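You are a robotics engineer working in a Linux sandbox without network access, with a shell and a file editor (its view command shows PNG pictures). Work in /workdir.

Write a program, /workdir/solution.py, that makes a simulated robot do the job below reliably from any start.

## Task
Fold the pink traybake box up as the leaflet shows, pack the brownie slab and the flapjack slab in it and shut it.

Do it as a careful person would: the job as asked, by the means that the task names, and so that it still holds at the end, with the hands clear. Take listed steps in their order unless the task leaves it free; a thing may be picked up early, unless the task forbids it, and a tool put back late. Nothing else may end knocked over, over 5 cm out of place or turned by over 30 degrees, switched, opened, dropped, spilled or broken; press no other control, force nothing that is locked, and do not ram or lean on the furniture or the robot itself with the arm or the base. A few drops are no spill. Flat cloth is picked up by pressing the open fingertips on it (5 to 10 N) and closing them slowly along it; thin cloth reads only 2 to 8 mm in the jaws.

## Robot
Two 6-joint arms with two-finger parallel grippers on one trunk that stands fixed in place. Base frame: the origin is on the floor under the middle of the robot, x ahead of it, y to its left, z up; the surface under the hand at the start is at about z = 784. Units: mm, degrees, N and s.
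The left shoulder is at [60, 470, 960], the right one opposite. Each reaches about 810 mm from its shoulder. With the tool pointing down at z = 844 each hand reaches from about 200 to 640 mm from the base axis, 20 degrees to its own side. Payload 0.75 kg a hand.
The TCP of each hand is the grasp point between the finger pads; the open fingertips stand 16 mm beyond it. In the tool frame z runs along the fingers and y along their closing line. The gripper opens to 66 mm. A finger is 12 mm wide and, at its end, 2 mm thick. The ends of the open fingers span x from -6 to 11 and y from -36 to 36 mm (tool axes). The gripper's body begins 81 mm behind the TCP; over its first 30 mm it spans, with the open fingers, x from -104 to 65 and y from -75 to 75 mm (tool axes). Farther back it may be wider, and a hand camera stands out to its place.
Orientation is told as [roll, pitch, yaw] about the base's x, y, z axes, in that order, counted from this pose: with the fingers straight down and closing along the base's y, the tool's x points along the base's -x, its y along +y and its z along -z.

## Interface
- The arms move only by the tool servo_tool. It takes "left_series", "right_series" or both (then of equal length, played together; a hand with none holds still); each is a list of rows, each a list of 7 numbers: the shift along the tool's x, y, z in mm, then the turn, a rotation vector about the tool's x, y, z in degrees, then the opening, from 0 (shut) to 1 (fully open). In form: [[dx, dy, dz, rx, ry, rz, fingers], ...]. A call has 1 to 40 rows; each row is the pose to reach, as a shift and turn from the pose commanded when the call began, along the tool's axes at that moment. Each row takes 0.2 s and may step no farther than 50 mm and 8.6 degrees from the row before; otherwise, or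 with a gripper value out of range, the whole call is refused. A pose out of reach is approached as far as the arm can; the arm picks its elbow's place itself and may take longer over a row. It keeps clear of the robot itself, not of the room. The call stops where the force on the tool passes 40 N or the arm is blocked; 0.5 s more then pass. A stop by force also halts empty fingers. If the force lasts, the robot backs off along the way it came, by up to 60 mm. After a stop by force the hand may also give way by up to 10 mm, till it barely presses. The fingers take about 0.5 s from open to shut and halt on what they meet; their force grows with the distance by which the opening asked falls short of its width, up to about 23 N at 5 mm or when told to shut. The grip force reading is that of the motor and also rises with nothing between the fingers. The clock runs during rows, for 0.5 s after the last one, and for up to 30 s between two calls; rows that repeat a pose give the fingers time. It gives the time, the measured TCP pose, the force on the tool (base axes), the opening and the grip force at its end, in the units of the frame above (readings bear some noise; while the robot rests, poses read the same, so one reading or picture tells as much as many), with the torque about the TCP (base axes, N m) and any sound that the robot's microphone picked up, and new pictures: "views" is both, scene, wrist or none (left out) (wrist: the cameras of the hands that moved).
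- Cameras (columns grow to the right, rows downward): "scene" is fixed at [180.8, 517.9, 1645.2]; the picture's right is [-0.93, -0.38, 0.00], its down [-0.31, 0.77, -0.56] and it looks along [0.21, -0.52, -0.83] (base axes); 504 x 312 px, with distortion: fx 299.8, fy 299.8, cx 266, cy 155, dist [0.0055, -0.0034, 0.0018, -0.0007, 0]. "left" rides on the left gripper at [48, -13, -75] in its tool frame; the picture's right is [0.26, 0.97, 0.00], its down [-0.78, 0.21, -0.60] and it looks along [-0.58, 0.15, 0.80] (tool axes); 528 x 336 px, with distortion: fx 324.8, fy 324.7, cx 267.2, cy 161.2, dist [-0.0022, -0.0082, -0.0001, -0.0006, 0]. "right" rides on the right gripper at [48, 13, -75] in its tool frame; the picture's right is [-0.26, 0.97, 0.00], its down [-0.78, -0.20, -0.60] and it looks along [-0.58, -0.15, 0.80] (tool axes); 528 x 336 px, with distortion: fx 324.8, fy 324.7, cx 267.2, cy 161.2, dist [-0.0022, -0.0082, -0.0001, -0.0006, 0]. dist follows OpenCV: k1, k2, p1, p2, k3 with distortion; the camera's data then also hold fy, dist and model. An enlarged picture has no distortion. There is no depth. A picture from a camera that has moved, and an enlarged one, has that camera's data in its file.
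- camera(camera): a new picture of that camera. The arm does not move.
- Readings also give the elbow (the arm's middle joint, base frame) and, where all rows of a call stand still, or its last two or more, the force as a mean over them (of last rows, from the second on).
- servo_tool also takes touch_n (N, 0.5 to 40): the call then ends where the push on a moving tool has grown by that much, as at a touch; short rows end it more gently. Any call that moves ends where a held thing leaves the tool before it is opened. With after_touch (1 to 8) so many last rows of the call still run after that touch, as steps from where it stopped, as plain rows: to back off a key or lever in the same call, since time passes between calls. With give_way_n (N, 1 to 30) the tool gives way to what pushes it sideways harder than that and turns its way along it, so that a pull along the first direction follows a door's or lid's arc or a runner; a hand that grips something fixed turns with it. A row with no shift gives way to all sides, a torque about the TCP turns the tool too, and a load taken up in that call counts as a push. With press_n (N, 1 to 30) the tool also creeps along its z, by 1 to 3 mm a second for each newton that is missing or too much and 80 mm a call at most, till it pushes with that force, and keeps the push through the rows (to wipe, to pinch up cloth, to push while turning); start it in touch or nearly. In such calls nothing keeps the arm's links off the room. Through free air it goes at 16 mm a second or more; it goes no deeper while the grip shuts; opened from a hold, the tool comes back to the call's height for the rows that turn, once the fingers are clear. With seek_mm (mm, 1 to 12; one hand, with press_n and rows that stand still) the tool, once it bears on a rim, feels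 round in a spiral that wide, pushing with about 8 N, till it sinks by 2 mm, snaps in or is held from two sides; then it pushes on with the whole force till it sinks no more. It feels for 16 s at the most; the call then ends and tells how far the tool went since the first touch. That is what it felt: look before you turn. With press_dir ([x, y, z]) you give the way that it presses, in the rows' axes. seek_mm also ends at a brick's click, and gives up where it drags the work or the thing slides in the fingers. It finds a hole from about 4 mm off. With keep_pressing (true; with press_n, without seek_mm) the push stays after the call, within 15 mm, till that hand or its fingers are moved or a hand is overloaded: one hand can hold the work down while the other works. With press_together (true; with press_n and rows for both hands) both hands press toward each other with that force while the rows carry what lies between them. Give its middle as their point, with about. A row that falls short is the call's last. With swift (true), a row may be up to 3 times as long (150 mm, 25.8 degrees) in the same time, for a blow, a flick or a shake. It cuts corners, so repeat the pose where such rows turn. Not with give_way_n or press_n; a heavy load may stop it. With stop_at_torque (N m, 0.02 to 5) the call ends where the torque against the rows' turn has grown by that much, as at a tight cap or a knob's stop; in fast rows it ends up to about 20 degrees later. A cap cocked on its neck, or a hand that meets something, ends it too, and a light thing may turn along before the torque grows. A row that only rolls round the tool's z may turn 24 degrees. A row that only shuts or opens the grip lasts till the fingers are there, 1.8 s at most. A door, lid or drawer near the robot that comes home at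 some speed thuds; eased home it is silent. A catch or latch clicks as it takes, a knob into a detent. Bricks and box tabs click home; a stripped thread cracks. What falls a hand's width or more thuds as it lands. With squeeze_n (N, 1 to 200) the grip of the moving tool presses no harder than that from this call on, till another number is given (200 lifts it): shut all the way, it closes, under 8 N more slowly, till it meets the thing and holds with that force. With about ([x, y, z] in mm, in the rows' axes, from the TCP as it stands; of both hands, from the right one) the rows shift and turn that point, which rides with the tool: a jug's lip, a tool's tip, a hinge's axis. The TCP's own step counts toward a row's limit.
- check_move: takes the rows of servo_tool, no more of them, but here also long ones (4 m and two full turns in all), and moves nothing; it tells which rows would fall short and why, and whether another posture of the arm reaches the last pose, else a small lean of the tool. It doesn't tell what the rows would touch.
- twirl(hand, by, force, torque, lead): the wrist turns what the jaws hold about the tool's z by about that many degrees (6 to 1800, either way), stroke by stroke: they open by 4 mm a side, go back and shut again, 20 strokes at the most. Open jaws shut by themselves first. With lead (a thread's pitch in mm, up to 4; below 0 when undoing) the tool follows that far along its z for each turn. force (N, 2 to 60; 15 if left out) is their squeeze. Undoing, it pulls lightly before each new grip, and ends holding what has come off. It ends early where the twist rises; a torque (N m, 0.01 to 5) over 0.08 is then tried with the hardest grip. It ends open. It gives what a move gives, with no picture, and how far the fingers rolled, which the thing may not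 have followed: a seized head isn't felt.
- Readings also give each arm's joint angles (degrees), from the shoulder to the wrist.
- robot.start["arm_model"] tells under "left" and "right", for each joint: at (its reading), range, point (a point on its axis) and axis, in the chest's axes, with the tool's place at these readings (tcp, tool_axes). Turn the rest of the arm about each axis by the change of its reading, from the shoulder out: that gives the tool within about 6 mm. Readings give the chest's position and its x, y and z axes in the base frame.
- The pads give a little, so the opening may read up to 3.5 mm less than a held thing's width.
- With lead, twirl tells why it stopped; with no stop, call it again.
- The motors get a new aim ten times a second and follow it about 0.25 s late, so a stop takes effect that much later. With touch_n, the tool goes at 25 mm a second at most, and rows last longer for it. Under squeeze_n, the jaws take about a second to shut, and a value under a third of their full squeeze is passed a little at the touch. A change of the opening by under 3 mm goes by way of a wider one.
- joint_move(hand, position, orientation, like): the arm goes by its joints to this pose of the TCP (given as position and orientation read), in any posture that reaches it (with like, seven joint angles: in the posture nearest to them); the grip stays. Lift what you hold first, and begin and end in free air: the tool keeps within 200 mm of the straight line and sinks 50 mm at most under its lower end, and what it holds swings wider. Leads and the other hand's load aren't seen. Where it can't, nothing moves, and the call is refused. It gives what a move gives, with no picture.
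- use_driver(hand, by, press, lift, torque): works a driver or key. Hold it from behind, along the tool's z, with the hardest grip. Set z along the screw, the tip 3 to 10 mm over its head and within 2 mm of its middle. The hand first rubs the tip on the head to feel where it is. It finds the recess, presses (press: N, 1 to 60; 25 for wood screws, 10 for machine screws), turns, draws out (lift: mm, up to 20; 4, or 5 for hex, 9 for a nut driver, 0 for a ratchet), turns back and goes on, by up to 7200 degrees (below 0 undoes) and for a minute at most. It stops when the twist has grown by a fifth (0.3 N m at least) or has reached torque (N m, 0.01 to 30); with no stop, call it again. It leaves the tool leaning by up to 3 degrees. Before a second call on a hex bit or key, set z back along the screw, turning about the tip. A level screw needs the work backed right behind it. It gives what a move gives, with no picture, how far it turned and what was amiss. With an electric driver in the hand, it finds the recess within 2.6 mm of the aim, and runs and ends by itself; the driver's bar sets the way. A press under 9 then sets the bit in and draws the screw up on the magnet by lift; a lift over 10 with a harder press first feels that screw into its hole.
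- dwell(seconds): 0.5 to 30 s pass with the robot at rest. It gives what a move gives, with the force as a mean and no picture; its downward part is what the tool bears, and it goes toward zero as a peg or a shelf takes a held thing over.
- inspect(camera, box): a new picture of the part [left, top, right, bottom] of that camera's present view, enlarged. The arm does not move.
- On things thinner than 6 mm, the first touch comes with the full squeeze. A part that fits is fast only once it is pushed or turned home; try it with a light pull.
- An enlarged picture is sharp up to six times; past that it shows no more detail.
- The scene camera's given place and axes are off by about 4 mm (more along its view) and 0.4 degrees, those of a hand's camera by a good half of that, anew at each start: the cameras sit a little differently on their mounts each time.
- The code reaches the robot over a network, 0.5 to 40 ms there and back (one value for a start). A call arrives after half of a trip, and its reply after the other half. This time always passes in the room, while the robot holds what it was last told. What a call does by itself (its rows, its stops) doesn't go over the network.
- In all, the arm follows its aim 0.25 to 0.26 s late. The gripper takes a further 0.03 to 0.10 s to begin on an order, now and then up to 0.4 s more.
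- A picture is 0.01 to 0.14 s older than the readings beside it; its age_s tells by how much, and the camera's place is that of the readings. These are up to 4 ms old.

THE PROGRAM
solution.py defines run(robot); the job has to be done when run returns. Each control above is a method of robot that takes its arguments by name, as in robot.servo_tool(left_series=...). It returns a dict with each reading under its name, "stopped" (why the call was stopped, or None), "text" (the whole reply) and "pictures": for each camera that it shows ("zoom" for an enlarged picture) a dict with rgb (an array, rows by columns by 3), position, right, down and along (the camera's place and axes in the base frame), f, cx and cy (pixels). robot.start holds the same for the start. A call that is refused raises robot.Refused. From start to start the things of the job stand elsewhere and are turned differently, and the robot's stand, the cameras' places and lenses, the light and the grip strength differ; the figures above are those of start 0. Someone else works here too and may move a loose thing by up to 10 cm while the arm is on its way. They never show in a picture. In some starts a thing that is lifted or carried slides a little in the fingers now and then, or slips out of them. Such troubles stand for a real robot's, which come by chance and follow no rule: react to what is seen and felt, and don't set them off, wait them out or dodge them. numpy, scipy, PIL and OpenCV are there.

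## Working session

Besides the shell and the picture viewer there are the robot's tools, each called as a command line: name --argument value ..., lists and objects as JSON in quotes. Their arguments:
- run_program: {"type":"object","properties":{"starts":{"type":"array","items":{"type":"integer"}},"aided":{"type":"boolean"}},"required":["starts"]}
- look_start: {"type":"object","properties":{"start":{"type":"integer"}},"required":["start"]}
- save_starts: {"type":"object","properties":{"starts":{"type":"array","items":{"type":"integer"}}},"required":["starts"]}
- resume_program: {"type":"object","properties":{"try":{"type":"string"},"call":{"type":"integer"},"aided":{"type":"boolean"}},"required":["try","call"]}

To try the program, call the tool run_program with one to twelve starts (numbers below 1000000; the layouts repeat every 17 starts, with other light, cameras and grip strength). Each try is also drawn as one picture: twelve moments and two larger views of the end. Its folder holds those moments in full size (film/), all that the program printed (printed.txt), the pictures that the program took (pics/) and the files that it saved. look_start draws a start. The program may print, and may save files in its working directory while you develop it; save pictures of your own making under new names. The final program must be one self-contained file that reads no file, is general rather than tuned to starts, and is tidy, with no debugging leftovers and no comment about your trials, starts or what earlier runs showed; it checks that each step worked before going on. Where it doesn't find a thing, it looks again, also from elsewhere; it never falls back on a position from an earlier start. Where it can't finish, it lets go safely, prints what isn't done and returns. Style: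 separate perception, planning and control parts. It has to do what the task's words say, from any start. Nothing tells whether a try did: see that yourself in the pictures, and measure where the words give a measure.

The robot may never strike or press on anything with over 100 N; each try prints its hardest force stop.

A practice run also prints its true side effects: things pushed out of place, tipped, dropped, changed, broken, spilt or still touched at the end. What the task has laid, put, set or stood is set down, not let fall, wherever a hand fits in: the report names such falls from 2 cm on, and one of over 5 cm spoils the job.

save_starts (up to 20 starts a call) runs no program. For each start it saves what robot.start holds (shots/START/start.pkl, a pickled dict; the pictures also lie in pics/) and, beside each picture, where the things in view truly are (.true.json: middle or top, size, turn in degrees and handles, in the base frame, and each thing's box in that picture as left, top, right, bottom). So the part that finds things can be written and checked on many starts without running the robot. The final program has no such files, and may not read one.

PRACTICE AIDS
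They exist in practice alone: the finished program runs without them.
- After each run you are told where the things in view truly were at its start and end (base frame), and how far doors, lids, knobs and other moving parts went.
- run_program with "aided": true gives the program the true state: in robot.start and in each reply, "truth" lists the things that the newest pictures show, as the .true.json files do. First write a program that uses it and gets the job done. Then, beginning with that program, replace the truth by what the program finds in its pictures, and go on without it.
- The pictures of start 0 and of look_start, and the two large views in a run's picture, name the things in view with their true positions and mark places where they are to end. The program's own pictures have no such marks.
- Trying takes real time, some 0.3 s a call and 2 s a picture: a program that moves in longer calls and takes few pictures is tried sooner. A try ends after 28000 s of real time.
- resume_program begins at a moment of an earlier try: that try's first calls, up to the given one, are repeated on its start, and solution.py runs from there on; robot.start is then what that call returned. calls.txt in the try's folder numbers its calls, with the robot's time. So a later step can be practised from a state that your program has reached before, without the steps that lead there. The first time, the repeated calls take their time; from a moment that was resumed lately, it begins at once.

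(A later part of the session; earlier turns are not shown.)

```bash
cd /workdir && cat src/b_perception.py
```

```text
# =============================================================================
# Perception
# =============================================================================

def ramp(values, zero, one):
    return np.clip((values - zero) / (one - zero), 0, 1)


class Camera:
    def __init__(self, data, frame):
        self.frame, self.size = frame, vec(*data["rgb"].shape[1::-1])
        self.focal, self.centre = vec(data["f"], data.get("fy", data["f"])), vec(data["cx"], data["cy"])
        self.distortion = data.get("dist", np.zeros(5))

    def project(self, points):
        local = self.frame.into(points)
        x, y = np.moveaxis(np.clip(local[..., :2] / np.maximum(local[..., 2:], 1e-3), -1.6, 1.6), -1, 0)
        k1, k2, p1, p2, k3 = self.distortion
        r = x * x + y * y
        scale = 1 + r * (k1 + r * (k2 + r * k3))
        return np.stack([x * scale + 2 * p1 * x * y + p2 * (r + 2 * x * x),
                         y * scale + p1 * (r + 2 * y * y) + 2 * p2 * x * y], -1) * self.focal + self.centre

    def pixel_size(self, point):
        return np.linalg.norm(point - self.frame.p) / self.focal[0]


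class Picture(Camera):
    """A picture with its camera's frame, its colours relative to white, and where the dark robot hides things."""

    def __init__(self, data, frame, doubt):
        """`doubt` tells by how much the camera may be off, in mm and in degrees about its PIVOT."""
        super().__init__(data, frame)
        self.doubt = doubt
        rgb = cv2.GaussianBlur(data["rgb"].astype("float32"), (0, 0), 0.6) + 6
        red, blue, self.light = np.log(rgb[..., 0] / rgb[..., 1]), np.log(rgb[..., 2] / rgb[..., 1]), rgb.mean(2)
        magenta = cv2.blur(red + blue, (5, 5))  # a warm or cold cast hardly changes this
        card = (magenta > 0.2) & (self.light > 50)
        grey = (np.abs(magenta) < 0.13) & (np.abs(red - blue) < 0.4) & (rgb.max(2) < 250)
        grey &= self.light >= np.percentile(self.light[grey], 60) if grey.any() else False
        self.red, self.blue = (tint - (np.median(tint[grey]) if grey.any() else 0) for tint in (red, blue))
        pink = self.red + 1.5 * np.minimum(cv2.blur(self.blue, (3, 3)) + 0.03, 0)
        usual = (max(np.median(pink[card]), 0.15), np.median(self.light[card])) if card.sum() > 300 else (0.3, 150)
        pink, shade = pink / usual[0], self.light / usual[1]
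        dark = (shade < 0.72) & (cv2.blur(pink, (3, 3)) < 0.7 + 0.3 * ramp(shade, 0.6, 0.4))
        self.pink = np.clip(pink, 0, 1)
        self.hidden = cv2.dilate(cv2.erode(dark.astype("float32"), np.ones((5, 5))), np.ones((11, 11)))


def sample(layer, pixels, outside=0.0):
    return ndimage.map_coordinates(layer, [pixels[..., 1], pixels[..., 0]], order=1, cval=outside)


def given_frame(data):
    u, _, v = np.linalg.svd(np.column_stack([data["right"], data["down"], data["along"]]))
    return Frame(vec(*data["position"]), u @ v)


PIVOT = 100 * EZ  # in a camera's axes; near the fingertips, for a hand's camera

# ---- following the box ------------------------------------------------------

def crease_along(name, a, b):
    """The crease that an edge of a panel lies along, or None for a cut edge."""
    for crease in CREASES:
        parent, hinge, outward, _ = PANELS[crease]
        if name in (crease, parent) and np.abs((np.array([a, b]) - hinge) @ outward).max() < 1:
            return crease
    return None


def edges(outline):
    """Each edge of a polygon with the way out of it."""
    sense = np.sign(cv2.contourArea(outline.astype("float32"), True))
    corners = lifted(outline, 0)
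    return [(a, b, sense * np.cross(unit(b - a), EZ)) for a, b in zip(corners, np.roll(corners, -1, 0))]


def _rim_table():
    """Points along the flat panels' edges: place, the way out of the card, panel, and whether it is a cut edge."""
    rows = []
    for index, (name, panel) in enumerate(PANELS.items()):
        for a, b, out in edges(panel.outline):
            length, crease = np.linalg.norm(b - a), crease_along(name, a, b)
            if length > 8 and crease in (None, name):
                rows += [(a + s * unit(b - a), out, index, not crease) for s in np.linspace(3, length - 3, int(length / 4))]
    return map(np.array, zip(*rows))


def _inner_points(outline):
    """A grid of points well inside a flat panel."""
    grid = product(*(np.arange(low + 6, high, 11) for low, high in zip(outline.min(0), outline.max(0))))
    inside = [point for point in grid if cv2.pointPolygonTest(outline.astype("float32"), point, True) > 5]
    return lifted(np.reshape(inside, (-1, 2)), CARD / 2)


def _faces(name):
    """The planes that bound a flat panel: normals, distances, and which are pink, as cut edges aren't."""
    outline = PANELS[name].outline
    rows = [(out, out @ a, bool(crease_along(name, a, b))) for a, b, out in edges(outline[ConvexHull(outline).vertices])]
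    return [np.array(part) for part in zip((EZ, CARD, True), (-EZ, 0, True), *rows)]


RIM, RIM_OUT, RIM_PANEL, RIM_CUT = _rim_table()
INNER = {name: _inner_points(panel.outline) for name, panel in PANELS.items()}
FACES = [_faces(name) for name in PANELS]
MOVED_BY = np.array([[hangs_on(name, crease) for crease in CREASES] for name in PANELS])
Rims = namedtuple("Rims", "points across along panel")


def cast(frames, eye, points):
    """For rays from the eye through points: at what part of that way they meet a panel, and whether it is pink there."""
    met, pink = np.full(points.shape[:-1], np.inf), np.zeros(points.shape[:-1], bool)
    for frame, (normals, distances, colours) in zip(frames, FACES):
        rates = (points - eye) @ (frame.R @ normals.T) + 1e-9
        crossings = (distances - normals @ frame.into(eye)) / rates
        entries = np.where(rates < 0, crossings, -np.inf)
        entry = entries.max(-1)
        first = (entry > 0) & (entry < np.minimum(met, np.where(rates > 0, crossings, np.inf).min(-1)))
        met[first], pink[first] = entry[first], colours[entries[first].argmax(-1)]
    return met, pink


def visible_rims(box, picture, among=slice(None)):
    """The rim points at which a picture should show the pink end, with the ways across and along the rim."""
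    frames = [box.frame.times(frame) for frame in panel_frames(box.angles).values()]
    eye, panel = picture.frame.p, RIM_PANEL[among]
    origins, axes = (np.array(part)[panel] for part in zip(*frames))
    normal, outward = axes[:, :, 2], np.einsum("nij,nj->ni", axes, RIM_OUT[among])
    middle = np.einsum("nij,nj->ni", axes, RIM[among] + CARD / 2 * EZ) + origins
    sight, distance = units(eye - middle), np.linalg.norm(eye - middle, axis=1)
    side, along = np.sign(np.sum(sight * normal, 1, keepdims=True)), np.cross(normal, outward)
    across = side * units(np.cross(along, sight))
    points = middle + CARD / 2 * np.where(RIM_CUT[among, None], side * normal, across)
    blur = np.maximum(1.1 * distance / picture.focal[0], 1.2)[:, None] * across
    met, pink = cast(frames, eye, np.array([points - blur, points, points + blur]))
    keep = pink[0] & ~pink[2] & ((1 - met[1]) * distance < 4)
    return Rims(points[keep], across[keep], along[keep], panel[keep])


def find_rims(picture, rims, reach):
    """Where across each rim, within `reach` mm, the pink falls off most: offset, fall, and whether the place shows."""
    step = max(0.7 * picture.pixel_size(rims.points.mean(0)), 0.45) if len(rims.points) else 1.0
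    count = int(reach / step) + 4
    offsets = np.arange(-count, count + 1) * step
    start, end, beside = picture.project(rims.points + np.array([0 * rims.along, rims.across, 1.3 * rims.along]))
    pixels = start[:, None] + offsets[:, None] * (end - start)[:, None]
    pink = np.mean([sample(picture.pink, pixels + k * (beside - start)[:, None]) for k in (-1, 0, 1)], 0)
    shows = sample(picture.hidden, pixels, 1.0) == 0
    fall, offsets = (pink[:, :-4] - pink[:, 4:]) * (shows[:, :-4] & shows[:, 4:]), offsets[2:-2]
    best = 1 + np.argmax((fall * (1 - 0.35 * (offsets / offsets[-1]) ** 2))[:, 1:-1], 1)
    before, peak, after = (fall[np.arange(len(fall)), best + k] for k in (-1, 0, 1))
    offset = offsets[best] + step / 2 * np.clip((before - after) / np.minimum(before - 2 * peak + after, -1e-6), -2, 2)
    return offset, peak * (peak >= np.maximum(before, after)), shows[:, count - 2] & shows[:, count + 2]


def support(box, pictures, crease, among):
    """For each panel, how well the pictures bear out the chosen rims; the crease's own panel also has to look pink."""
    scores = np.zeros(len(PANELS))
    inner = box.frame.out(panel_frames(box.angles)[crease].out(INNER[crease]))
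    for picture in pictures:
        pixels = picture.project(inner)
        bare = (sample(picture.pink, pixels) < 0.3) & (sample(picture.hidden, pixels, 1.0) == 0)
        scores[list(PANELS).index(crease)] -= 0.3 * bare.sum()
        rims = visible_rims(box, picture, among)
        offset, fall, shows = find_rims(picture, rims, 2.5)
        np.add.at(scores, rims.panel, (np.minimum(fall, 0.6) / (1 + (offset / 4) ** 2) - 0.2) * shows)
    return dict(zip(PANELS, scores))


def search_angle(box, pictures, crease):
    """Tries all angles of one crease; the inner wall's takes the narrow wall top along."""
    def turned(by):
        share = 0.45 * (crease == "inner wall")
        return box._replace(angles={**box.angles, crease: box.angles[crease] + (1 - share) * by,
                                    "wall top": box.angles["wall top"] + share * by})

    def merit(by, among):
        scores = support(turned(by), pictures, crease, among)
        farther_out = [name for name in PANELS if name != crease and hangs_on(name, crease)]
        scores.update({name: max(scores[name], -1) for name in farther_out})  # these may stand at other angles
        return sum(scores.values()) - min(abs(by) / 10, 2)

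    now = box.angles[crease] + box.angles["wall top"] * (crease == "inner wall")
    low = -3 if PANELS[crease].parent == "base" else -40
    high = {"inner wall": 185, "front wall": 98, "back wall": 94, "lid": 100}.get(crease, 125)
    turns = np.array([by for by in np.arange(-210, 210, 3.5) if low < now + by < high or by == 0])
    merits = np.array([merit(by, MOVED_BY[RIM_PANEL, CREASES.index(crease)]) for by in turns])
    peaks = sorted(np.flatnonzero(merits == ndimage.maximum_filter1d(merits, 7)), key=lambda i: -merits[i])[:3]
    # All rims judge between the best angles, since a panel also hides some.
    return turned(max(turns[peaks], key=lambda by: merit(by, slice(None))))


def search_place(box, pictures, reach):
    """Tries places and turns of the whole box within `reach` mm, on ever finer grids."""
    step = reach / 6
    while True:
        grid = np.array(list(product(range(-6, 7), range(-6, 7), [0]))) * step
        turns = np.arange(-5, 6) * step / 3.3
        scores = np.zeros((len(turns), len(grid)))
        for picture in pictures:
            rims = visible_rims(box, picture)
            pairs = rims.points[::3] - box.frame.p + np.multiply.outer([-0.8 * step, 0.8 * step], rims.across[::3])
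            for score, by in zip(scores, turns):
                pixels = picture.project(pairs[:, None] @ about_z(by).T + grid[:, None] + box.frame.p)
                inner, outer = sample(picture.pink, pixels)
                score += np.sum((inner - outer - 0.1) * (sample(picture.hidden, pixels[1], 1.0) == 0), 1)
        i, j = np.unravel_index(np.argmax(scores - np.linalg.norm(grid, axis=1) / reach), scores.shape)
        box = box._replace(frame=Frame(box.frame.p + grid[j], about_z(turns[i]) @ box.frame.R))
        if step < 4:
            return box
        step /= 2.7


Fit = namedtuple("Fit", "box covariance shown matched")


def fit(box, pictures, doubts, reaches=(7, 4, 2.5, 2.5)):
    """Moves the box, its creases and the pictures' frames till the rims lie on the edges that the pictures show.

    `doubts` are the spreads of the box's x, y and yaw and of each crease. The result tells the covariance of these
    and of each picture's shift and turn, and for each panel how many rim points showed and how many matched.
    """
    spreads = np.concatenate([doubts] + [np.repeat(picture.doubt, 3) for picture in pictures])
    change = np.zeros(len(spreads))
    for reach in reaches:
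        rows, offsets, noises, panels, shown = [], [], [], [], np.zeros(len(PANELS))
        frames = [box.frame.times(frame) for frame in panel_frames(box.angles).values()][1:]
        hinges = [(frame.out(PANELS[name].hinge), frame.R @ np.cross(PANELS[name].outward, EZ))
                  for name, frame in zip(CREASES, frames)]
        for i, picture in enumerate(pictures):
            rims = visible_rims(box, picture)
            offset, fall, shows = find_rims(picture, rims, reach)
            lever = [np.radians(np.cross(rims.points - origin, rims.across)) @ axis
                     for origin, axis in [(box.frame.p, EZ), *hinges, (picture.frame.out(PIVOT), np.eye(3))]]
            row = np.zeros((len(offset), len(spreads)))
            row[:, :len(doubts)] = np.column_stack([rims.across[:, :2], lever[0], np.transpose(lever[1:-1]) * MOVED_BY[rims.panel]])
            row[:, len(doubts) + 6 * i:][:, :6] = -np.column_stack([rims.across, lever[-1]])
            found = fall > 0.25
            rows.append(row[found]), offsets.append(offset[found]), panels.append(rims.panel[found])
            noises.append(0.4 + 0.5 * np.linalg.norm(rims.points[found] - picture.frame.p, axis=1) / picture.focal[0])
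            shown += np.bincount(rims.panel[shows | found], minlength=len(PANELS))
        rows, offsets, noises, panels = map(np.concatenate, (rows, offsets, noises, panels))
        step = np.zeros(len(spreads))
        for width in np.geomspace(reach, max(reach / 5, 0.8), 6):
            weights = 1 / noises ** 2 / (1 + ((offsets - rows @ step) / width) ** 2) ** 2
            covariance = np.linalg.inv(rows.T * weights @ rows + np.diag(spreads ** -2.0))
            step = covariance @ (rows.T * weights @ offsets - change / spreads ** 2)
        change += step
        box = Box(Frame(box.frame.p + (*step[:2], 0), about_z(step[2]) @ box.frame.R),
                  {name: box.angles[name] + by for name, by in zip(CREASES, step[3:])})
        for picture, (shift, tilt) in zip(pictures, step[len(doubts):].reshape(-1, 2, 3)):
            pivot, R = picture.frame.out(PIVOT), turn(tilt)
            picture.frame = Frame(pivot + shift - R @ pivot, R).times(picture.frame)
    matched = np.bincount(panels[np.abs(offsets - rows @ step) < 1.5 * noises], minlength=len(PANELS))
    return Fit(box, covariance, shown, matched)


def convincing(result):
    return result.matched.sum() > max(40, 0.55 * result.shown.sum())


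def follow(box, pictures, changed):
    """The box as the pictures show it, after the given creases have been worked on; None if it isn't near its place."""
    doubts = np.r_[6, 6, 3, [10 if name in changed else 0.5 + 3 * (abs(box.angles[name]) > 3) for name in CREASES]]
    best = None
    for reach in (15, 130):
        guess = search_place(box, pictures, reach)
        for crease in changed:
            guess = guess if crease == "wall top" else search_angle(guess, pictures, crease)
        result = fit(guess, [copy(picture) for picture in pictures], doubts)
        if best is None or result.matched.sum() > 1.15 * best.matched.sum():
            best = result
        if best.matched.sum() > max(80, 0.72 * best.shown.sum()):
            break
    return best if convincing(best) else None


def follow_likeliest(boxes, pictures, changed):
    """As `follow`, from whichever of several guesses the pictures bear out best."""
    results = filter(None, (follow(box, pictures, changed) for box in boxes))
    return max(results, key=lambda result: 3 * result.matched.sum() - result.shown.sum(), default=None)


# ---- finding the blank and the slabs ----------------------------------------

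def table_grid(step):
    """Points, by x and y, over all of the table that the arms may reach."""
    return np.stack(np.meshgrid(np.arange(150, 800, step), np.arange(-450, 700, step), TABLE_Z, indexing="ij"), -1)[:, :, 0]


def find_blank(pictures):
    """The flat blank, wherever it lies, or None."""
    step = 6.0
    grid = table_grid(step)
    views = [(picture, picture.project(grid)) for picture in pictures]
    pink = sum((sample(picture.pink, pixels) - 0.4) * (1 - sample(picture.hidden, pixels, 1.0)) for picture, pixels in views)
    places = []
    for yaw in range(-180, 180, 4):
        shape = np.zeros((117, 117), "float32")
        for panel in PANELS.values():
            corners = lifted(panel.outline, 0) @ about_z(yaw).T
            cv2.fillPoly(shape, [np.round(corners[:, 1::-1] / step + 58).astype("int32")], 1)
        scores = cv2.filter2D(pink.astype("float32"), -1, shape, borderType=cv2.BORDER_CONSTANT)
        places.append((scores.max(), *grid.reshape(-1, 3)[scores.argmax(), :2], yaw))
    result = follow(Box(Frame.on_table(*max(places)[1:]), dict.fromkeys(CREASES, 0.0)), pictures, ())
    return result and result.box


def slab_colours(picture, name):
    """How much each pixel looks like a slab's paper band, and like its cake."""
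    red, blue = cv2.blur(picture.red, (3, 3)), cv2.blur(picture.blue, (3, 3))
    if name == "flapjack":
        return ramp(red, -0.05, -0.22), ramp(blue, -0.15, -0.38) * ramp(red, 0, 0.1)
    bright = ramp(picture.light / np.percentile(picture.light, 92), 0.45, 0.65)
    return (cv2.morphologyEx(bright * ramp(np.abs(red), 0.3, 0.18), cv2.MORPH_CLOSE, np.ones((5, 5))),
            (1 - bright) * (0.3 + 0.7 * ramp(red - blue, 0.08, 0.22)) * ramp(red + 2 * blue, 0.5, 0.3))


def slab_likeness(picture, colours, origins, R, step):
    """For slabs at these origins: how like a slab its band and its two ends look, and how unlike it the ground round it."""
    half = SLAB / 2
    x, y = (part.ravel() for part in np.meshgrid(*(np.linspace(0.7 - size, size - 0.7, int(2 * size / step)) for size in half[:2])))
    top = np.column_stack([x, y, np.full(len(x), SLAB[2])])
    ring = rim_points(np.array([(1, 1), (-1, 1), (-1, -1), (1, -1)]) * (half[:2] + step / 2), step)
    eye = (picture.frame.p - origins.mean(0)) @ R
    facing_eye = np.any((np.abs(ring) > half[:2]) & (np.sign(ring) * (eye[:2] - ring) > 0), 1)
    ring = np.column_stack([ring, SLAB[2] * ~facing_eye])
    band, cake = colours

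    def mean(layer, points):
        return sample(layer, picture.project(points @ R.T + origins[:, None]), 0.5).mean(1)

    return np.array([mean(band, top[np.abs(y) < BAND / 2]), mean(cake, top[y > BAND / 2]), mean(cake, top[y < -BAND / 2]),
                     1 - mean(cake, ring)])


def fit_slab(picture, name, slab, least=0.4):
    """Moves and turns a slab in its plane till it fits a picture; None if it doesn't."""
    colours = [cv2.GaussianBlur(layer, (0, 0), 1.0 / picture.pixel_size(slab.p)) for layer in slab_colours(picture, name)]
    shifts = np.array(list(product(range(-2, 3), range(-2, 3), [0])))
    for step in (5, 2.5, 1.2, 0.6):
        origins, turns = slab.out(shifts * step), [slab.R @ about_z(by * step) for by in range(-2, 3)]
        likeness = np.array([slab_likeness(picture, colours, origins, R, 3.0).T for R in turns])
        i, j = np.unravel_index(np.argmax(likeness @ (2, 1, 1, 1)), likeness.shape[:2])
        slab = Frame(origins[j], turns[i])
    return slab if likeness[i, j].min() > least and likeness[i, j].mean() > least + 0.2 else None


def find_slab(picture, name):
    """A slab that lies flat anywhere in a picture, or None."""
    band, cake = colours = slab_colours(picture, name)
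    grid = table_grid(6.0)
    pixels = picture.project(grid + SLAB[2] * EZ)
    likely = (cv2.blur(sample(band, pixels), (5, 5)) > 0.6) & (cv2.blur(sample(cake, pixels), (19, 19)) > 0.07)
    if not likely.any():
        return None
    origins, yaws = grid[likely], np.arange(-90, 90, 10)
    scores = np.array([slab_likeness(picture, colours, origins, about_z(yaw), 11.0).prod(0) for yaw in yaws])
    i, j = np.unravel_index(scores.argmax(), scores.shape)
    return fit_slab(picture, name, Frame(origins[j], about_z(yaws[i])), 0.55)


# ---- calibrating the arms on the flat blank ---------------------------------

View = namedtuple("View", "hand joints picture place")


def locate_camera(picture, blank, reach):
    """Moves a picture's frame till it fits the flat blank; gives the covariance of its shift and turn, or None."""
    picture.frame = blank.frame.times(search_place(blank, [picture], reach).frame.inverse()).times(picture.frame)
    result = fit(blank, [picture], np.full(3 + len(CREASES), 1e-3), (min(reach / 2, 12), 6, 4, 2.5, 2.5))
    return result.covariance[-6:, -6:] if convincing(result) else None


def calibrate(views, blanks, models):
    """The arm models and the blank's places that explain the hands' views of it best, and the views that agree."""
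    count = len(ArmModel.USUAL)
    usual = np.r_[ArmModel.USUAL, ArmModel.USUAL, np.ravel([(*blank.frame.p[:2], blank.frame.yaw) for blank in blanks])]
    spread = np.r_[ArmModel.SPREAD, ArmModel.SPREAD, [12, 12, 2] * len(blanks)]
    values = np.r_[models["left"].errors, models["right"].errors, usual[2 * count:]]
    scatter = np.diag(np.repeat([0.7, 0.18], 3) ** 2)

    def unpack(x):
        return ({hand: ArmModel(hand, x[i * count:][:count]) for i, hand in enumerate(HANDS)},
                [blank._replace(frame=Frame.on_table(*place)) for blank, place in zip(blanks, x[2 * count:].reshape(-1, 3))])

    def misses(x):
        arms, places = unpack(x)
        rows = [np.zeros(0)]
        for view, seen, weight in located:
            told, seen = arms[view.hand].camera(view.joints), places[view.place].frame.times(seen)
            rows.append(weight @ np.r_[seen.out(PIVOT) - told.out(PIVOT), turn_of(seen.R @ told.R.T)])
        return np.concatenate(rows)

    for reach in (50, 10):
        located = []
        for view in views:
            view.picture.frame = models[view.hand].camera(view.joints)
            covariance = locate_camera(view.picture, blanks[view.place], reach)
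            if covariance is not None:
                located.append((view, blanks[view.place].frame.inverse().times(view.picture.frame),
                                np.linalg.inv(np.linalg.cholesky(covariance + scatter))))
        start = misses(values)
        slopes = np.transpose([(misses(values + 0.01 * step) - start) / 0.01 for step in np.diag(spread)])
        for width in np.geomspace(20, 4, 8):
            miss = misses(values)
            sizes = np.linalg.norm(miss.reshape(-1, 6), axis=1)
            weighted = slopes.T / np.repeat(1 + (sizes / width) ** 2, 6)
            values = values - spread * np.linalg.solve(weighted @ slopes + np.eye(len(values)),
                                                       weighted @ miss + (values - usual) / spread)
        models, blanks = unpack(values)
    return models, blanks, [view for (view, _, _), size in zip(located, sizes) if size < 5]
```

```bash
cd /workdir && cat src/c_planning.py
```

```text
# =============================================================================
# Planning
# =============================================================================

class Pose(namedtuple("Pose", "p R gap force", defaults=(OPEN, np.zeros(3)))):
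    """Where the fingertips' midpoint is, the tool's axes, the opening, and the force that the hand is to exert."""

    def placed(self, frame):
        return Pose(frame.out(self.p), frame.R @ self.R, self.gap, frame.R @ self.force)

    def shifted(self, x=0.0, y=0.0, z=0.0):
        return self._replace(p=self.p + (x, y, z))

    def at_height(self, z):
        return self.shifted(z=z - self.p[2])

    def opened(self, gap):
        return self._replace(gap=gap)

    def pressing(self, newtons):
        return self._replace(force=-newtons * EZ)

    def toward(self, other, t):
        return Pose(self.p + t * (other.p - self.p), self.R @ turn(t * turn_of(self.R.T @ other.R)),
                    self.gap + t * (other.gap - self.gap), self.force + t * (other.force - self.force))


def facing(camera, lean_x=0.0, lean_y=0.0):
    """Tool axes with the hand's camera at this bearing and the wrist leaning toward +x and +y by these angles."""
    return turn([-lean_y, lean_x, 0]) @ about_z(camera - 180) @ DOWN


def parked(hand):
    return Pose(vec(340, -430 * MIRROR[hand], TABLE_Z + 220), facing(180))


def within_reach(hand, pose, length=588):
    """A pose in the base frame, leaned toward the shoulder by as much as the arm's length needs."""
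    R, axis = pose.R, unit(np.cross(pose.R[:, 2], pose.p - SHOULDER[hand]))
    for lean in range(1, 60):
        if np.linalg.norm(pose.p - (WRIST_TO_TCP + TIP[2]) * R[:, 2] - SHOULDER[hand]) < length:
            break
        R = turn(axis * lean) @ pose.R
    return pose._replace(R=R)


def ease(hand, pose):
    """The least margin, in mm or degrees, that a pose in the base frame leaves to the arm's limits and the stand."""
    tool = Frame(pose.p - pose.R @ TIP, pose.R)
    q = joints_for(hand, tool)
    palm = np.vstack([solid.points for solid in PALM]) @ pose.R.T + pose.p
    return min(595 - np.linalg.norm(tool.out(-WRIST_TO_TCP * EZ) - SHOULDER[hand]), q[4] - 12, 120 - q[4],
               135 - abs(q[3]), 160 - abs(q[5]), palm[:, 2].min() - TABLE_Z - 20,
               np.maximum(palm[:, 0] - STAND_FRONT, palm[:, 2] - STAND_TOP).min() - 10)


def finger_at(point, R, side, gap=OPEN):
    """The pose with the tip of one finger at a point."""
    return Pose(point - side * gap / 2 * R[:, 1], R, gap)


def resting_on(point, R, gap=0.0):
    """The pose with the fingertips over a point and their lowest corner at its height."""
    corners = np.vstack(hand_corners(gap)[:2]) @ R.T
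    return Pose(vec(*point) - corners[:, 2].min() * EZ, R, gap)


def against(name, angles, spot, R, gap, sides, push=0.0):
    """The pose in which the given fingers bear on the outside of a panel, their tips at or behind a spot of it."""
    frame = panel_frames(angles)[name]
    normal = frame.R[:, 2]
    pose = finger_at(frame.out([*spot, 0]), R, np.mean(sides), gap)
    ends = np.vstack([(FINGER.points[:4] + gap / 2 * EY) * (1, side, 1) for side in sides])
    pose = pose.shifted(*(-normal * frame.into(ends @ R.T + pose.p)[:, 2].max()))
    rim = frame.out(lifted(rim_points(PANELS[name].outline, 2.0), 0))
    back = np.arange(0, 40, 0.25)
    local = (rim - pose.p + back[:, None, None] * normal) @ R
    clear = np.min([finger_distance(local, gap, side) for side in sides], (0, 2)) >= 0
    return pose.shifted(*(-normal * back[np.argmax(clear)]))._replace(force=push * normal)


def spot_on(name, along, out):
    """The point of a flat panel at a place along its crease and a distance out from it."""
    panel = PANELS[name]
    return (panel.hinge + panel.outward * out + np.abs(np.cross(panel.outward, EZ)) * along)[:2]


def above(pose, height):
    """The pose raised or lowered till the hand's lowest corner is at a height."""
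    return pose.at_height(height - (np.vstack(hand_corners(pose.gap)) @ pose.R[2]).min())


def clear_height(angles, y_from, y_to):
    """How high a hand has to be to pass over the box, and the slabs, between two places."""
    corners = box_corners(angles)
    near = np.abs(corners[:, 1] - (y_from + y_to) / 2) < abs(y_to - y_from) / 2 + 110
    return corners[near, 2].max(initial=40) + 24


def vantage(y, height=150):
    """From here a hand's camera looks across the box."""
    return Pose(vec(-100, y, height), facing(180, 4))


def viewpoints(model, blank, count, used):
    """Poses, as unlike each other and the used joint angles as may be, from which a hand sees corners of the blank."""
    hand, poses = model.hand, []
    corners = blank.out([(sx * x, y, 0) for sx in (1, -1) for x, y in ((85, -140), (95, 140), (75, 270))])
    for camera, lean_x, lean_y in product(range(0, 360, 45), (-22, 0, 25), (-5, 20, 45)):
        R = facing(camera, lean_x, -MIRROR[hand] * lean_y)
        for corner, distance in product(corners, (200, 270)):
            pose = Pose(corner - R @ model.mount.out(distance * EZ), R)
            solid = np.vstack(hand_corners(OPEN)) @ R.T + pose.p
            in_free_air = solid[:, 2].min() > TABLE_Z + 75 and solid[:, 0].max() < 540 and pose.p[1] < 450
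            off_the_robot = (np.linalg.norm((solid - SHOULDER[hand])[:, :2], axis=1).min() > 160
                             and MIRROR[hand] * (parked(OTHER[hand]).p[1] - pose.p[1]) > 240)
            if in_free_air and off_the_robot and ease(hand, pose) > 12:
                poses.append(pose)
    scale = vec(20, 20, 25, 45, 25, 70)
    joints = np.array([model.readings_for(pose) for pose in poses]).reshape(-1, 6) / scale
    taken, chosen = [q / scale for q in used], []
    for _ in range(min(count, len(poses))):
        chosen.append(np.argmax(np.linalg.norm(joints[:, None] - taken, axis=2).min(1)))
        taken.append(joints[chosen[-1]])
    return [poses[i] for i in sorted(chosen, key=lambda i: joints[i, 5])]


# ---- holding and moving the box ---------------------------------------------

HOLD_BASE = resting_on((0, -50, CARD), facing(-90, -4, -42))
HOLD_FRONT_WALL = {side: resting_on((-55 * sx, -130, CARD), facing(180, 0, -40)) for side, sx in SIDES.items()}
HOLD_TRAY = resting_on((0, 27, CARD), facing(135, 0, 8))
HOLD_BACK_WALL = resting_on((0, 104, CARD), facing(135, 0, 20))
HOLD_LID = resting_on((0, 147, CARD), facing(180, -8, -23))
WALL_GRIP = Pose(vec(-4, -73, 34), facing(180, -20), 0.0)


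def glide(start, goal, count):
    """Level frames that lead from one to another."""
    return [Frame(start.p + t * (goal.p - start.p), about_z(start.yaw + t * wrap(goal.yaw - start.yaw)))
            for t in np.linspace(0, 1, count)]


def drag_path(hand, spot, frames):
    """Poses in the base frame that keep the shut fingertips on a spot of the box as it is dragged."""
    R = facing(135, 0, 8) if hand == "left" else facing(200, -15, -30)
    points = [frame.out((*spot, CARD)) for frame in frames]
    return [resting_on(point, within_reach(hand, Pose(point, R), 575).R) for point in points]


def off_place(frame, goal):
    """How far the box is from where the hands work best; up to 1 is good."""
    return np.abs(np.r_[(frame.p - goal.p)[:2] / (10, 14), wrap(frame.yaw - goal.yaw) / 4]).max()


def work_place(y_range, front, slabs):
    """The place nearest to the right arm at which the box, reaching `front` mm that way, keeps clear of the slabs."""
    x = 397
    corners = np.vstack([slab.out(SLAB_CORNERS) for slab in slabs] + [np.zeros((0, 3))])
    in_the_way = np.abs(corners[:, 0] - x) < 105
    return Frame.on_table(x, np.clip(corners[in_the_way, 1].max(initial=-1e3) + front + 8, *y_range), 0)


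# ---- folding ----------------------------------------------------------------

# Where a panel's free edge is taken: along its crease and out from it, and the bearing of the hand's camera.
EDGES = {"near side": (0, 59.2, 90), "far side": (0, 59.2, 90), "inner wall": (-12, 55.6, 180), "lid": (0, 143.1, 180),
         "near wing": (224, 51.3, 90), "far wing": (224, 51.3, 90), "flap": (0, 49.6, 180)}
Stroke = namedtuple("Stroke", "entry path back")


class Pinch:
    """Lifts a flat panel: one fingertip stands just inside the crease, the other grips the free edge, the hand rolls."""

    START_ROLL = -2.5  # sets the outer fingertip a card's thickness lower than the inner one

    def __init__(self, name):
        along, width, camera = EDGES[name]
        self.outward = PANELS[name].outward
        self.upright = facing(camera)
        self.inner_side = -np.sign(self.upright[:, 1] @ self.outward)
        self.foot = vec(*spot_on(name, along, (width - OPEN) / 2), CARD)
        self.end_roll = 32 if name == "inner wall" else 27

    def pose(self, roll=START_ROLL, gap=OPEN):
        R = turn(np.cross(self.outward, EZ) * roll) @ self.upright
        return finger_at(self.foot + self.outward * (OPEN - gap) / 2, R, self.inner_side, gap)

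    def closing(self):
        """A slow roll takes the load off the outer fingertip, so that it slides up to the edge before it lifts."""
        return [self.pose(roll).opened(35) for roll in np.r_[[self.START_ROLL] * 3, np.linspace(self.START_ROLL, 0, 10)]]

    def rolling(self, gap):
        return [self.pose(roll, gap).opened(35) for roll in np.linspace(2, self.end_roll, 10)]


def blend(*stages, step=10.0):
    """Sets of crease angles that lead through the given ones in small steps."""
    out = [stages[0]]
    for goal in stages[1:]:
        start = out[-1]
        count = int(np.ceil(max(abs(goal[name] - start[name]) for name in goal) / step))
        out += [{**start, **{name: start[name] + (goal[name] - start[name]) * i / count for name in goal}}
                for i in range(1, count + 1)]
    return out


def scoop(name, angles, stages, leans, push, free_at, aside=0.0):
    """One finger slips under a raised free edge, carries the panel through stages of crease angles and comes back."""
    along, width, camera = EDGES[name]
    outward = PANELS[name].outward
    axes = [facing(camera, *lean) for lean in np.linspace(*leans, len(stages))]
    side = np.sign(axes[0][:, 1] @ outward)
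    slopes = [slope(name, stage) for stage in stages]
    path = [against(name, stage, spot_on(name, along + aside, width - 11), R, OPEN, [side], force)
            for stage, R, force in zip(stages, axes, np.broadcast_to(push, len(stages)))]
    first = np.clip(np.searchsorted(slopes, slope(name, angles) + 4), 1, len(path) - 3)
    edge = panel_frames(angles)[name].out([*spot_on(name, along + aside, width), 0])
    low = vec(edge[0], edge[1], max(2.5, 0.42 * edge[2], edge[2] - 14))
    return Stroke([finger_at(low + outward * reach, axes[first - 1], side) for reach in (11, -4)], path[first:],
                  path[np.searchsorted(slopes, free_at):][::-1])


def side_fold(name, angles, to):
    sx = PANELS[name].outward[0]
    stages = blend({name: 12}, {name: 132}, {name: to})
    push = np.interp([stage[name] for stage in stages], (132, 145), (4, 12))
    return scoop(name, angles, stages, [(20 * sx, 10 + 4 * sx)] * 2, push, 70, aside=54)


def side_nudge(name):
    """One finger sets a side wall upright that the folding of its ears has tipped outward."""
    path = [against(name, {name: angle}, spot_on(name, 0, 46), facing(90, 0, 10), 50.0, [PANELS[name].outward[0]], push)
            for angle, push in ((66, 0), (84, 1), (94, 2))]
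    return Stroke(path[:1], path[1:], path[:1])


def ear_nudge(name):
    """The shut fingertips set a back ear square again, so that the back wall can rise behind it."""
    wall, sx = PANELS[name].parent, np.sign(PANELS[name].outline[0, 0])
    path = [against(name, {wall: 90, name: angle}, spot_on(name, 104 * sx, 44), facing(180, 0, 32), 0.0, [1, -1], push)
            for angle, push in ((50, 0), (80, 0.5), (99, 1))]
    return Stroke(path[:1], path[1:], path[:1])


def ear_fold(name, angles, to):
    """One finger's inner face turns an ear in. It bears low on the ear, so that the side wall doesn't tip instead."""
    wall = PANELS[name].parent
    sx, sy = np.sign(PANELS[name].outline[0])
    start = min(angles[name], 75)
    stages = blend({wall: angles[wall], name: start - 14}, {name: max(start + 8, 10), wall: 85}, {name: to, wall: 89}, step=12)
    camera = 180 - 90 * sx * sy
    side = np.sign(facing(camera)[0, 1] * sx)
    path = []
    for stage in stages:
        R = facing(camera + sx * sy * np.interp(stage[name], (0, 40, 140), (0, 40, 96)), 6 * sx, 9)
        path.append(against(name, stage, spot_on(name, 99 * sx, 46), R, 56.0, [side], 1.5 * (stage[name] > start)))
    return Stroke(path[:1], path[1:], [pose for pose, stage in zip(path, stages) if stage[name] > 60][::-1])


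def front_raise(angles):
    stages = blend(*(dict(zip(FRONT, stage)) for stage in ((0, 0, 12), (24, 9, 24), (88, 12, 24))), step=8)
    entry, path, back = scoop("inner wall", angles, stages, ((-3, -26), (-14, -50)), 2.0, 85)
    return Stroke(entry, path, back + [back[-1].shifted(y=-35, z=-8)])


def front_roll(angles):
    """One finger turns the inner wall over and down; the other comes down outside the front wall and keeps it upright."""
    def spot(name, wall, fold):
        frame = panel_frames(dict(zip(FRONT, (wall, fold / 2, fold / 2))))[name]
        return frame.out([*spot_on(name, -8, 42), 0]), frame.R[:, 2]

    raised, folded = angles["front wall"], angles["wall top"] + angles["inner wall"]
    if folded < 50:
        path = [finger_at(spot("inner wall", *stage)[0], facing(180, -10, -36), 1, 50.0)
                for stage in np.linspace((raised, folded), (82, max(folded, 34)), 4)]
        path.insert(0, path[0].shifted(*(-25 * spot("inner wall", raised, folded)[1])))
    else:  # it has sprung open again, so the front wall has to be set upright first
        path = [finger_at(spot("front wall", wall, 0)[0], facing(180, -10, -50), -1)
                for wall in np.linspace(raised - 8, 88, 4)]
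    for fold, wall, lean in ((52, 87, 36), (70, 88, 34), (90, 88, 28), (110, 88, 18), (130, 89, 8), (148, 90, -1)):
        if fold >= min(folded, 130):
            tip, inward = spot("inner wall", wall, fold)
            R = facing(180, np.interp(fold, (70, 148), (-10, -26)), -lean)
            gap = min((tip[1] + 77.9 + 40 * cos(wall)) / cos(lean), OPEN)
            path.append(finger_at(tip, R, 1, gap).pressing(-3 * inward[2]))
    return path


def wall_squeeze(lean, gap=0.0):
    """The jaws press the inner wall to the front wall; as they lean outward, they lift its tabs."""
    return Pose(vec(-8, -71.5, 27), facing(180, -34, lean), gap)


WALL_PRESS = Pose(vec(48, -68, 62), facing(80, 10, 25), 0.0)  # the shut fingertips stand on the inner wall's top edge


def wing_fold(name, angles, to):
    sx = PANELS[name].outward[0]
    return scoop(name, angles, blend({name: 10}, {name: to}), ((20 * sx, 4), (32 * sx, 17)), 4.0, 75, aside=10)


def flap_fold(name, angles, to):
    return scoop(name, angles, blend({name: 10}, {name: to}), [(0, 26)] * 2, 4.0, 45)


def flap_lift(angles):
    """The jaws hold the standing flap and lift the lid by it."""
    path = []
    for stage in blend(angles, dict(zip(BACK, (30, 16, 50))), step=6):
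        spot = panel_frames(stage)["flap"].out([*spot_on("flap", 0, 24), CARD / 2])
        path.append(Pose(spot, facing(180, 0, 90 - slope("flap", stage)), 0.0))
    return path


def back_raise(angles):
    stages = blend(*(dict(zip(BACK, stage)) for stage in ((0, 8), (18, 24), (88, 26))), step=7)
    entry, path, back = scoop("lid", angles, stages, [(-4, 48)] * 2, 1.3, 62)
    return Stroke([entry[0].shifted(y=36), entry[1].shifted(y=-4)], path, back + [back[-1].shifted(y=80, z=10)])


# ---- packing ----------------------------------------------------------------

BERTH = {"brownie": Frame(vec(-27.5, 3, CARD), np.eye(3)), "flapjack": Frame(vec(26.5, 3, CARD), np.eye(3))}
Carry = namedtuple("Carry", "margin frames grip")


def slab_carry(slab, place, leans=(18, 24, 30), rolls=(0, -4, 4)):
    """The easiest way to carry a slab level: its margin, the frames that it goes through, and the hand's pose in them."""
    ways = []
    for flip in (0, 180):
        frames = glide(slab.times(Frame(np.zeros(3), about_z(flip))), place, 12)
        for camera, lean, roll in product((90, -90), leans, rolls):
            grip = resting_on((0, 2, 5), facing(camera, roll, -lean), SLAB[0])
            margin = min(ease("right", grip.shifted(z=z).placed(frame)) for frame in frames for z in (10, 60))
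            merit = min(margin, 12) - abs(lean) / 30 - abs(roll) / 2 - abs(wrap(place.yaw - frames[0].yaw)) / 180
            ways.append((merit + 2 * (camera * lean > 0), Carry(margin, frames, grip)))
    return max(ways, key=lambda way: way[0])[1]


def slab_fetch(slab, box, others):
    """The way to bring a slab that is hard to reach to a nearer place, clear of the box and the other slabs."""
    places = [Frame.on_table(*(slab.p + about_z(way)[:, 0] * length)[:2], slab.yaw)
              for way, length in product(range(0, 360, 15), (35, 70))]

    def cost(place):
        rim = place.out(lifted(rim_points(SLAB_CORNERS[:, :2], 10), 0))
        crowded = [np.abs(box.into(rim)[:, :2]) < 112] + [np.abs(other.into(rim)[:, :2]) < (43, 65) for other in others]
        return np.linalg.norm(place.p[:2] - (440, -170)) + 1000 * np.all(crowded, 2).any()

    return slab_carry(slab, min(places, key=cost), (-48, -36, -24, 0, 24, 36, 48), (0, -5, 5, -10, 10))


def sighting(grip):
    """The pose over a slab from which the hand's camera has it in view."""
    ray = grip.R @ (-0.2, 0, 1)
    return grip.opened(OPEN).shifted(z=26).shifted(*(55 * ray / ray[2]))


def slab_way(start, place, box):
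    """Frames that lift a slab and take it to above a place: just over the other slab, and over the walls near the box."""
    frames = glide(start, place, 12)
    heights = [80 if np.abs(box.into(frame.p)[:2]).max() < 160 else 28 for frame in frames]
    return [Frame(vec(*frame.p[:2], TABLE_Z + max(heights[i:i + 2])), frame.R) for i, frame in enumerate(frames)]


def in_tray(box, slab):
    return bool(np.abs(box.into(slab.p)[:2]).max() < 70)


def in_berth(name, slab):
    """Whether a slab, given in the box's frame, lies in its half of the tray, clear of where wings and flap come down."""
    corners = slab.out(SLAB_CORNERS) * (np.sign(BERTH[name].p[0]), 1, 1)
    return bool(np.all((corners[:, :2] > (-3, -59)) & (corners[:, :2] < (70, 70))))


# ---- shutting ---------------------------------------------------------------

def lid_hold(lid, back=90.0, brace=0.0):
    """The upper finger bears on the lid; once that is well over, the lower one stands behind the back wall."""
    frame = panel_frames({"back wall": back, "lid": lid})["lid"]
    tip = frame.out([*spot_on("lid", 0, 59), 0])
    lean = min(np.interp(back + lid, (50, 110, 150), (65, 52, 36)), np.degrees(np.arccos(np.clip((79 - tip[1]) / OPEN, 0, 1))))
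    return finger_at(tip, facing(180, -4, lean), -1)._replace(
        force=np.interp(back + lid, (55, 110), (0, 3.6)) * frame.R[:, 2] - brace * EY)


def front_brace(push=0.0):
    return Pose(vec(0, -79.5, 50), facing(180, -6, -55), 0.0, push * EY)


def flap_tuck(lid, flap, push):
    """The shut fingertips bear on the flap, pushing toward the lid's crease so that the flap turns and not the lid."""
    angles = {"back wall": 90, "lid": lid, "flap": flap}
    pose = against("flap", angles, spot_on("flap", 0, 29), front_brace().R, 0.0, [1, -1])
    return pose._replace(force=push * unit(panel_frames(angles)["lid"].out(PANELS["lid"].hinge) - pose.p))
```

```bash
cd /workdir && cat src/d_control.py
```

```text
# =============================================================================
# Control
# =============================================================================

class Trouble(Exception):
    """A try at a step didn't work."""


class Failure(Exception):
    """A step didn't work in any of its tries."""


def tool_frame(reading, hand):
    roll, pitch, yaw = reading[f"{hand}_orientation"]
    return Frame(vec(*reading[f"{hand}_position"]), about_z(yaw) @ about_y(pitch) @ turn(roll * EX) @ DOWN)


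def roll_pitch_yaw(R):
    M = R @ DOWN
    return bearing(vec(M[2, 2], np.hypot(M[0, 0], M[1, 0]), M[0, 0]), vec(M[2, 1], -M[2, 0], M[1, 0])).tolist()


class Arm:
    """Turns wanted poses into commands that allow for the soft joints' sag, friction and give."""

    FRICTION = vec(0.11, 0.0, 0.42, 0.19, 0.2, 0.24)  # degrees by which a moving joint trails
    LOADED_FRICTION = vec(0, 0.78, 0, 0, 0, 0)  # and more of that for each degree of sag
    GIVE = vec(0.75, 0.216, 0.252, 0.73, 1.0, 5.0)  # degrees per N m
    SAG = np.array([[0, 0, 0, 0], [1, 0.45, 0.15, 0], [0, 0.5, 0.05, 0], [0, 0, 0.48, -0.07], [0, 0, 0.35, -0.04],
                    [0, 0, 0, -0.15]])

    def __init__(self, hand, reading):
        self.hand, self.model = hand, ArmModel(hand)
        self.read(reading)
        self.restart(self.width)

    def read(self, reading):
        joints = np.delete(reading[f"{self.hand}_joint angles"], 2)
        from_tool = joints_for(self.hand, tool_frame(reading, self.hand))
        self.joints = (joints + from_tool) / 2 if np.abs(joints - from_tool).max() < 0.5 else joints
        self.width = reading[f"{self.hand}_grip_width"]

    def restart(self, gap, commanded=None):
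        """Carries on from where the arm is. After a stop the commanded frame isn't known exactly."""
        self.exact = commanded is not None
        self.commanded = commanded or chain(self.hand, self.joints - self.sag(chain(self.hand, self.joints))).tool
        self.aim, self.trim, self.way = self.joints, np.zeros(6), np.zeros(6)
        self.pose = Pose(*self.tips, min(gap, OPEN))

    def sag(self, links):
        return np.sum(gravity_levers(links) * self.SAG, 1)

    @property
    def tips(self):
        return self.model.tips(self.joints)

    def command(self, pose, moving=True):
        """The tool frame to ask for next, so that the hand gets to a pose."""
        aim = self.model.readings_for(pose)
        links = chain(self.hand, aim)
        torque = np.cross(links.axes, (pose.p - links.points) / 1000) @ pose.force
        sag, give = self.sag(links), self.GIVE * torque
        aim = aim + give
        self.way = np.clip(self.way + (aim - self.aim) / 0.05, -1, 1) * moving
        self.aim, self.pose = aim, pose
        return chain(self.hand, aim - sag + (self.FRICTION + self.LOADED_FRICTION * np.abs(sag - give)) * self.way + self.trim).tool


class Rig:
    """Moves both arms along paths of true poses in the base frame."""

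    MAX_ROWS, MAX_SHIFT, MAX_TURN = 40, 48.0, 8.3

    def __init__(self, robot):
        self.robot, self.reply, self.carrying, self.clicks = robot, robot.start, False, 0
        self.arms = {hand: Arm(hand, robot.start) for hand in HANDS}

    def call(self, control, **arguments):
        try:
            self.reply = getattr(self.robot, control)(**arguments)
        except self.robot.Refused as refusal:
            self._break_off(str(refusal))
        self.clicks += str(self.reply.get("heard", "")).count("click")
        for arm in self.arms.values():
            arm.read(self.reply)

    def _break_off(self, reason):
        for arm in self.arms.values():
            arm.restart(arm.pose.gap if self.carrying else arm.width)
        raise Trouble(reason)

    def move(self, left=None, right=None, step=30.0, spin=6.5, **options):
        """Runs the hands through their poses together, by `step` mm and `spin` degrees a row at most."""
        paths = {hand: [self.arms[hand].pose] + path for hand, path in zip(HANDS, (left, right)) if path}
        poses = {hand: [] for hand in paths}
        for i in range(1, max(map(len, paths.values()))):
            legs = {hand: (path[min(i, len(path)) - 1], path[min(i, len(path) - 1)]) for hand, path in paths.items()}
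            count = int(np.ceil(max(max(np.linalg.norm(b.p - a.p) / step, np.linalg.norm(turn_of(a.R.T @ b.R)) / spin,
                                        np.linalg.norm(b.force - a.force) / 7, abs(b.gap - a.gap) / 34, 1)
                                    for a, b in legs.values())))
            for hand, (a, b) in legs.items():
                poses[hand] += [a.toward(b, k / count) for k in range(1, count + 1)]
        for hand, path in poses.items():
            if not all(reachable(self.arms[hand].model, pose) for pose in path):
                raise Trouble(f"the {hand} hand can't reach that far")
        commands = {}
        for hand, path in poses.items():
            arm = self.arms[hand]
            commands[hand] = [Pose(*arm.command(pose), pose.gap) for pose in path + path[-1:]]
            commands[hand].append(Pose(*arm.command(path[-1], moving=False), path[-1].gap))
        self._send(commands, options)

    def _within_limits(self, commands):
        """Splits the steps that are longer than a row may be."""
        out = {hand: [Pose(*self.arms[hand].commanded, path[0].gap)] for hand, path in commands.items()}
        for row in zip(*commands.values()):
            legs = [(path[-1], goal) for path, goal in zip(out.values(), row)]
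            count = int(np.ceil(max(max(np.linalg.norm(b.p - a.p) / self.MAX_SHIFT,
                                        np.linalg.norm(turn_of(a.R.T @ b.R)) / self.MAX_TURN, 1) for a, b in legs)))
            for path, (a, b) in zip(out.values(), legs):
                path += [a.toward(b, k / count) for k in range(1, count + 1)]
        return {hand: path[1:] for hand, path in out.items()}

    def _send(self, commands, options):
        while any(commands.values()):
            commands, series = self._within_limits(commands), {}
            for hand, path in commands.items():
                start = self.arms[hand].commanded
                series[hand] = np.array([[*start.into(pose.p), *turn_of(start.R.T @ pose.R),
                                          np.clip(pose.gap / OPEN, 0, 1)] for pose in path[:self.MAX_ROWS]])
            small_turn = np.all([np.linalg.norm(rows[:, 3:6], axis=1) < 45 for rows in series.values()], 0)
            count = len(small_turn) if small_turn.all() else int(np.argmin(small_turn))
            self.call("servo_tool", **{f"{hand}_series": rows[:count].tolist() for hand, rows in series.items()}, **options)
            stop = self.reply["stopped"] or ("a pose was out of reach" if "out of reach" in self.reply["text"] else "")
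            if "left the tool" in stop and not self.carrying:
                commands = self._after_stop(commands, int(re.search(r"\d+", stop).group()))
            elif stop:
                self._break_off(stop)
            else:
                for hand, path in commands.items():
                    self.arms[hand].commanded = Frame(*path[count - 1][:2])
                    del path[:count]

    def _after_stop(self, commands, row):
        """What both hands still have to do when a panel, leaving a finger, has stopped a call and slackened them."""
        rest = {hand: path[row:] or path[-1:] for hand, path in commands.items()}
        count = max(map(len, rest.values()))
        for hand, arm in self.arms.items():
            rest.setdefault(hand, [Pose(*arm.commanded, arm.pose.gap)] * count)
            goal = arm.pose, arm.aim
            arm.restart(arm.width)
            arm.pose, arm.aim = goal
        return rest

    def swing(self, **goals):
        """Takes hands through free air to far poses, turning each joint evenly."""
        for hand in goals:
            if not self.arms[hand].exact:
                self.jump(hand, self.arms[hand].pose)
            self.arms[hand].trim = np.zeros(6)
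        goals = {hand: within_reach(hand, goal) for hand, goal in goals.items()}
        ends = {hand: (self.arms[hand].model.readings_for(self.arms[hand].pose),
                       self.arms[hand].model.readings_for(goal)) for hand, goal in goals.items()}
        count = int(max(np.abs((b - a) / (4, 4, 6, 7, 7, 7)).max() for a, b in ends.values())) + 1
        paths = {}
        for hand, (a, b) in ends.items():
            start, goal = self.arms[hand].pose, goals[hand]
            paths[hand] = [within_reach(hand, Pose(start.p + t * (goal.p - start.p), self.arms[hand].model.tips(a + t * (b - a)).R, goal.gap))
                           for t in np.arange(1, count + 1) / count]
        self.move(**paths, step=42, spin=8)

    def jump(self, hand, pose):
        """A joint move through free air, after which the commanded pose is known exactly."""
        arm = self.arms[hand]
        tool = arm.command(pose.opened(arm.pose.gap), moving=False)
        self.call("joint_move", hand=hand, position=tool.p.tolist(), orientation=roll_pitch_yaw(tool.R),
                  like=np.insert(joints_for(hand, tool), 2, 0).tolist())
        arm.restart(arm.pose.gap, tool)

    def settle(self, *hands):
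        """Takes out what the hands, in free air, still miss their poses by."""
        for hand in hands:
            arm = self.arms[hand]
            miss = arm.aim - arm.joints
            arm.trim, arm.aim = arm.trim + miss, arm.joints
        self.move(**{hand: [self.arms[hand].pose] for hand in hands})

    def grasp(self, hand, gap, squeeze):
        """Closes the jaws, at rest and with little force, and waits till they stand still."""
        arm = self.arms[hand]
        self.move(**{hand: [arm.pose.opened(gap)] * 3}, squeeze_n=squeeze)
        for _ in range(6):
            before = arm.width
            self.wait(0.6)
            if abs(arm.width - before) < 0.3:
                break

    def release(self, hand, by):
        """Opens the jaws, at rest, by so much more than what they hold; only then is their full force allowed again."""
        arm = self.arms[hand]
        arm.pose, self.carrying = arm.pose.opened(min(arm.width + by, OPEN)), False
        for options in ({}, {"squeeze_n": 200}):
            self._send({hand: [Pose(*arm.commanded, arm.pose.gap)]}, options)

    def wait(self, seconds):
        self.call("dwell", seconds=seconds)


class Eyes:
    """Takes pictures, each with its camera's true frame as far as that is known."""

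    def __init__(self, rig):
        self.rig = rig
        self.cameras = {name: Camera(data, given_frame(data)) for name, data in rig.robot.start["pictures"].items()}
        self.given_scene_frame = self.cameras["scene"].frame

    def scene(self, points):
        """The scene camera's picture, enlarged as far as it still shows the given points."""
        camera = self.cameras["scene"]
        pixels = np.clip(camera.project(points), 0, camera.size)
        size = camera.size * np.clip(((np.ptp(pixels, axis=0) + 16) / camera.size).max(), 0.17, 0.98)
        corner = np.clip((pixels.min(0) + pixels.max(0) - size) / 2, 0, camera.size - size)
        reply = self.rig.robot.inspect(camera="scene", box=[int(value) for value in (*corner, *(corner + size))])
        return Picture(reply["pictures"]["zoom"], camera.frame, (1.5, 0.05))

    def hand(self, hand, doubt=(1.2, 0.25)):
        arm = self.rig.arms[hand]
        return Picture(self.rig.robot.camera(camera=hand)["pictures"][hand], arm.model.camera(arm.joints), doubt)

    def all_showing(self, box):
        corners = box.frame.out(box_corners(box.angles))
        pictures = [self.scene(corners)]
        for hand, arm in self.rig.arms.items():
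            camera = self.cameras[hand]
            camera.frame = arm.model.camera(arm.joints)
            pixels = camera.project(visible_rims(box, camera).points)
            free = camera.size * (1, 1 if arm.width > 20 else 0.4)
            if np.all((pixels > 0) & (pixels < free), 1).sum() > 25:
                pictures.append(self.hand(hand))
        return pictures
```

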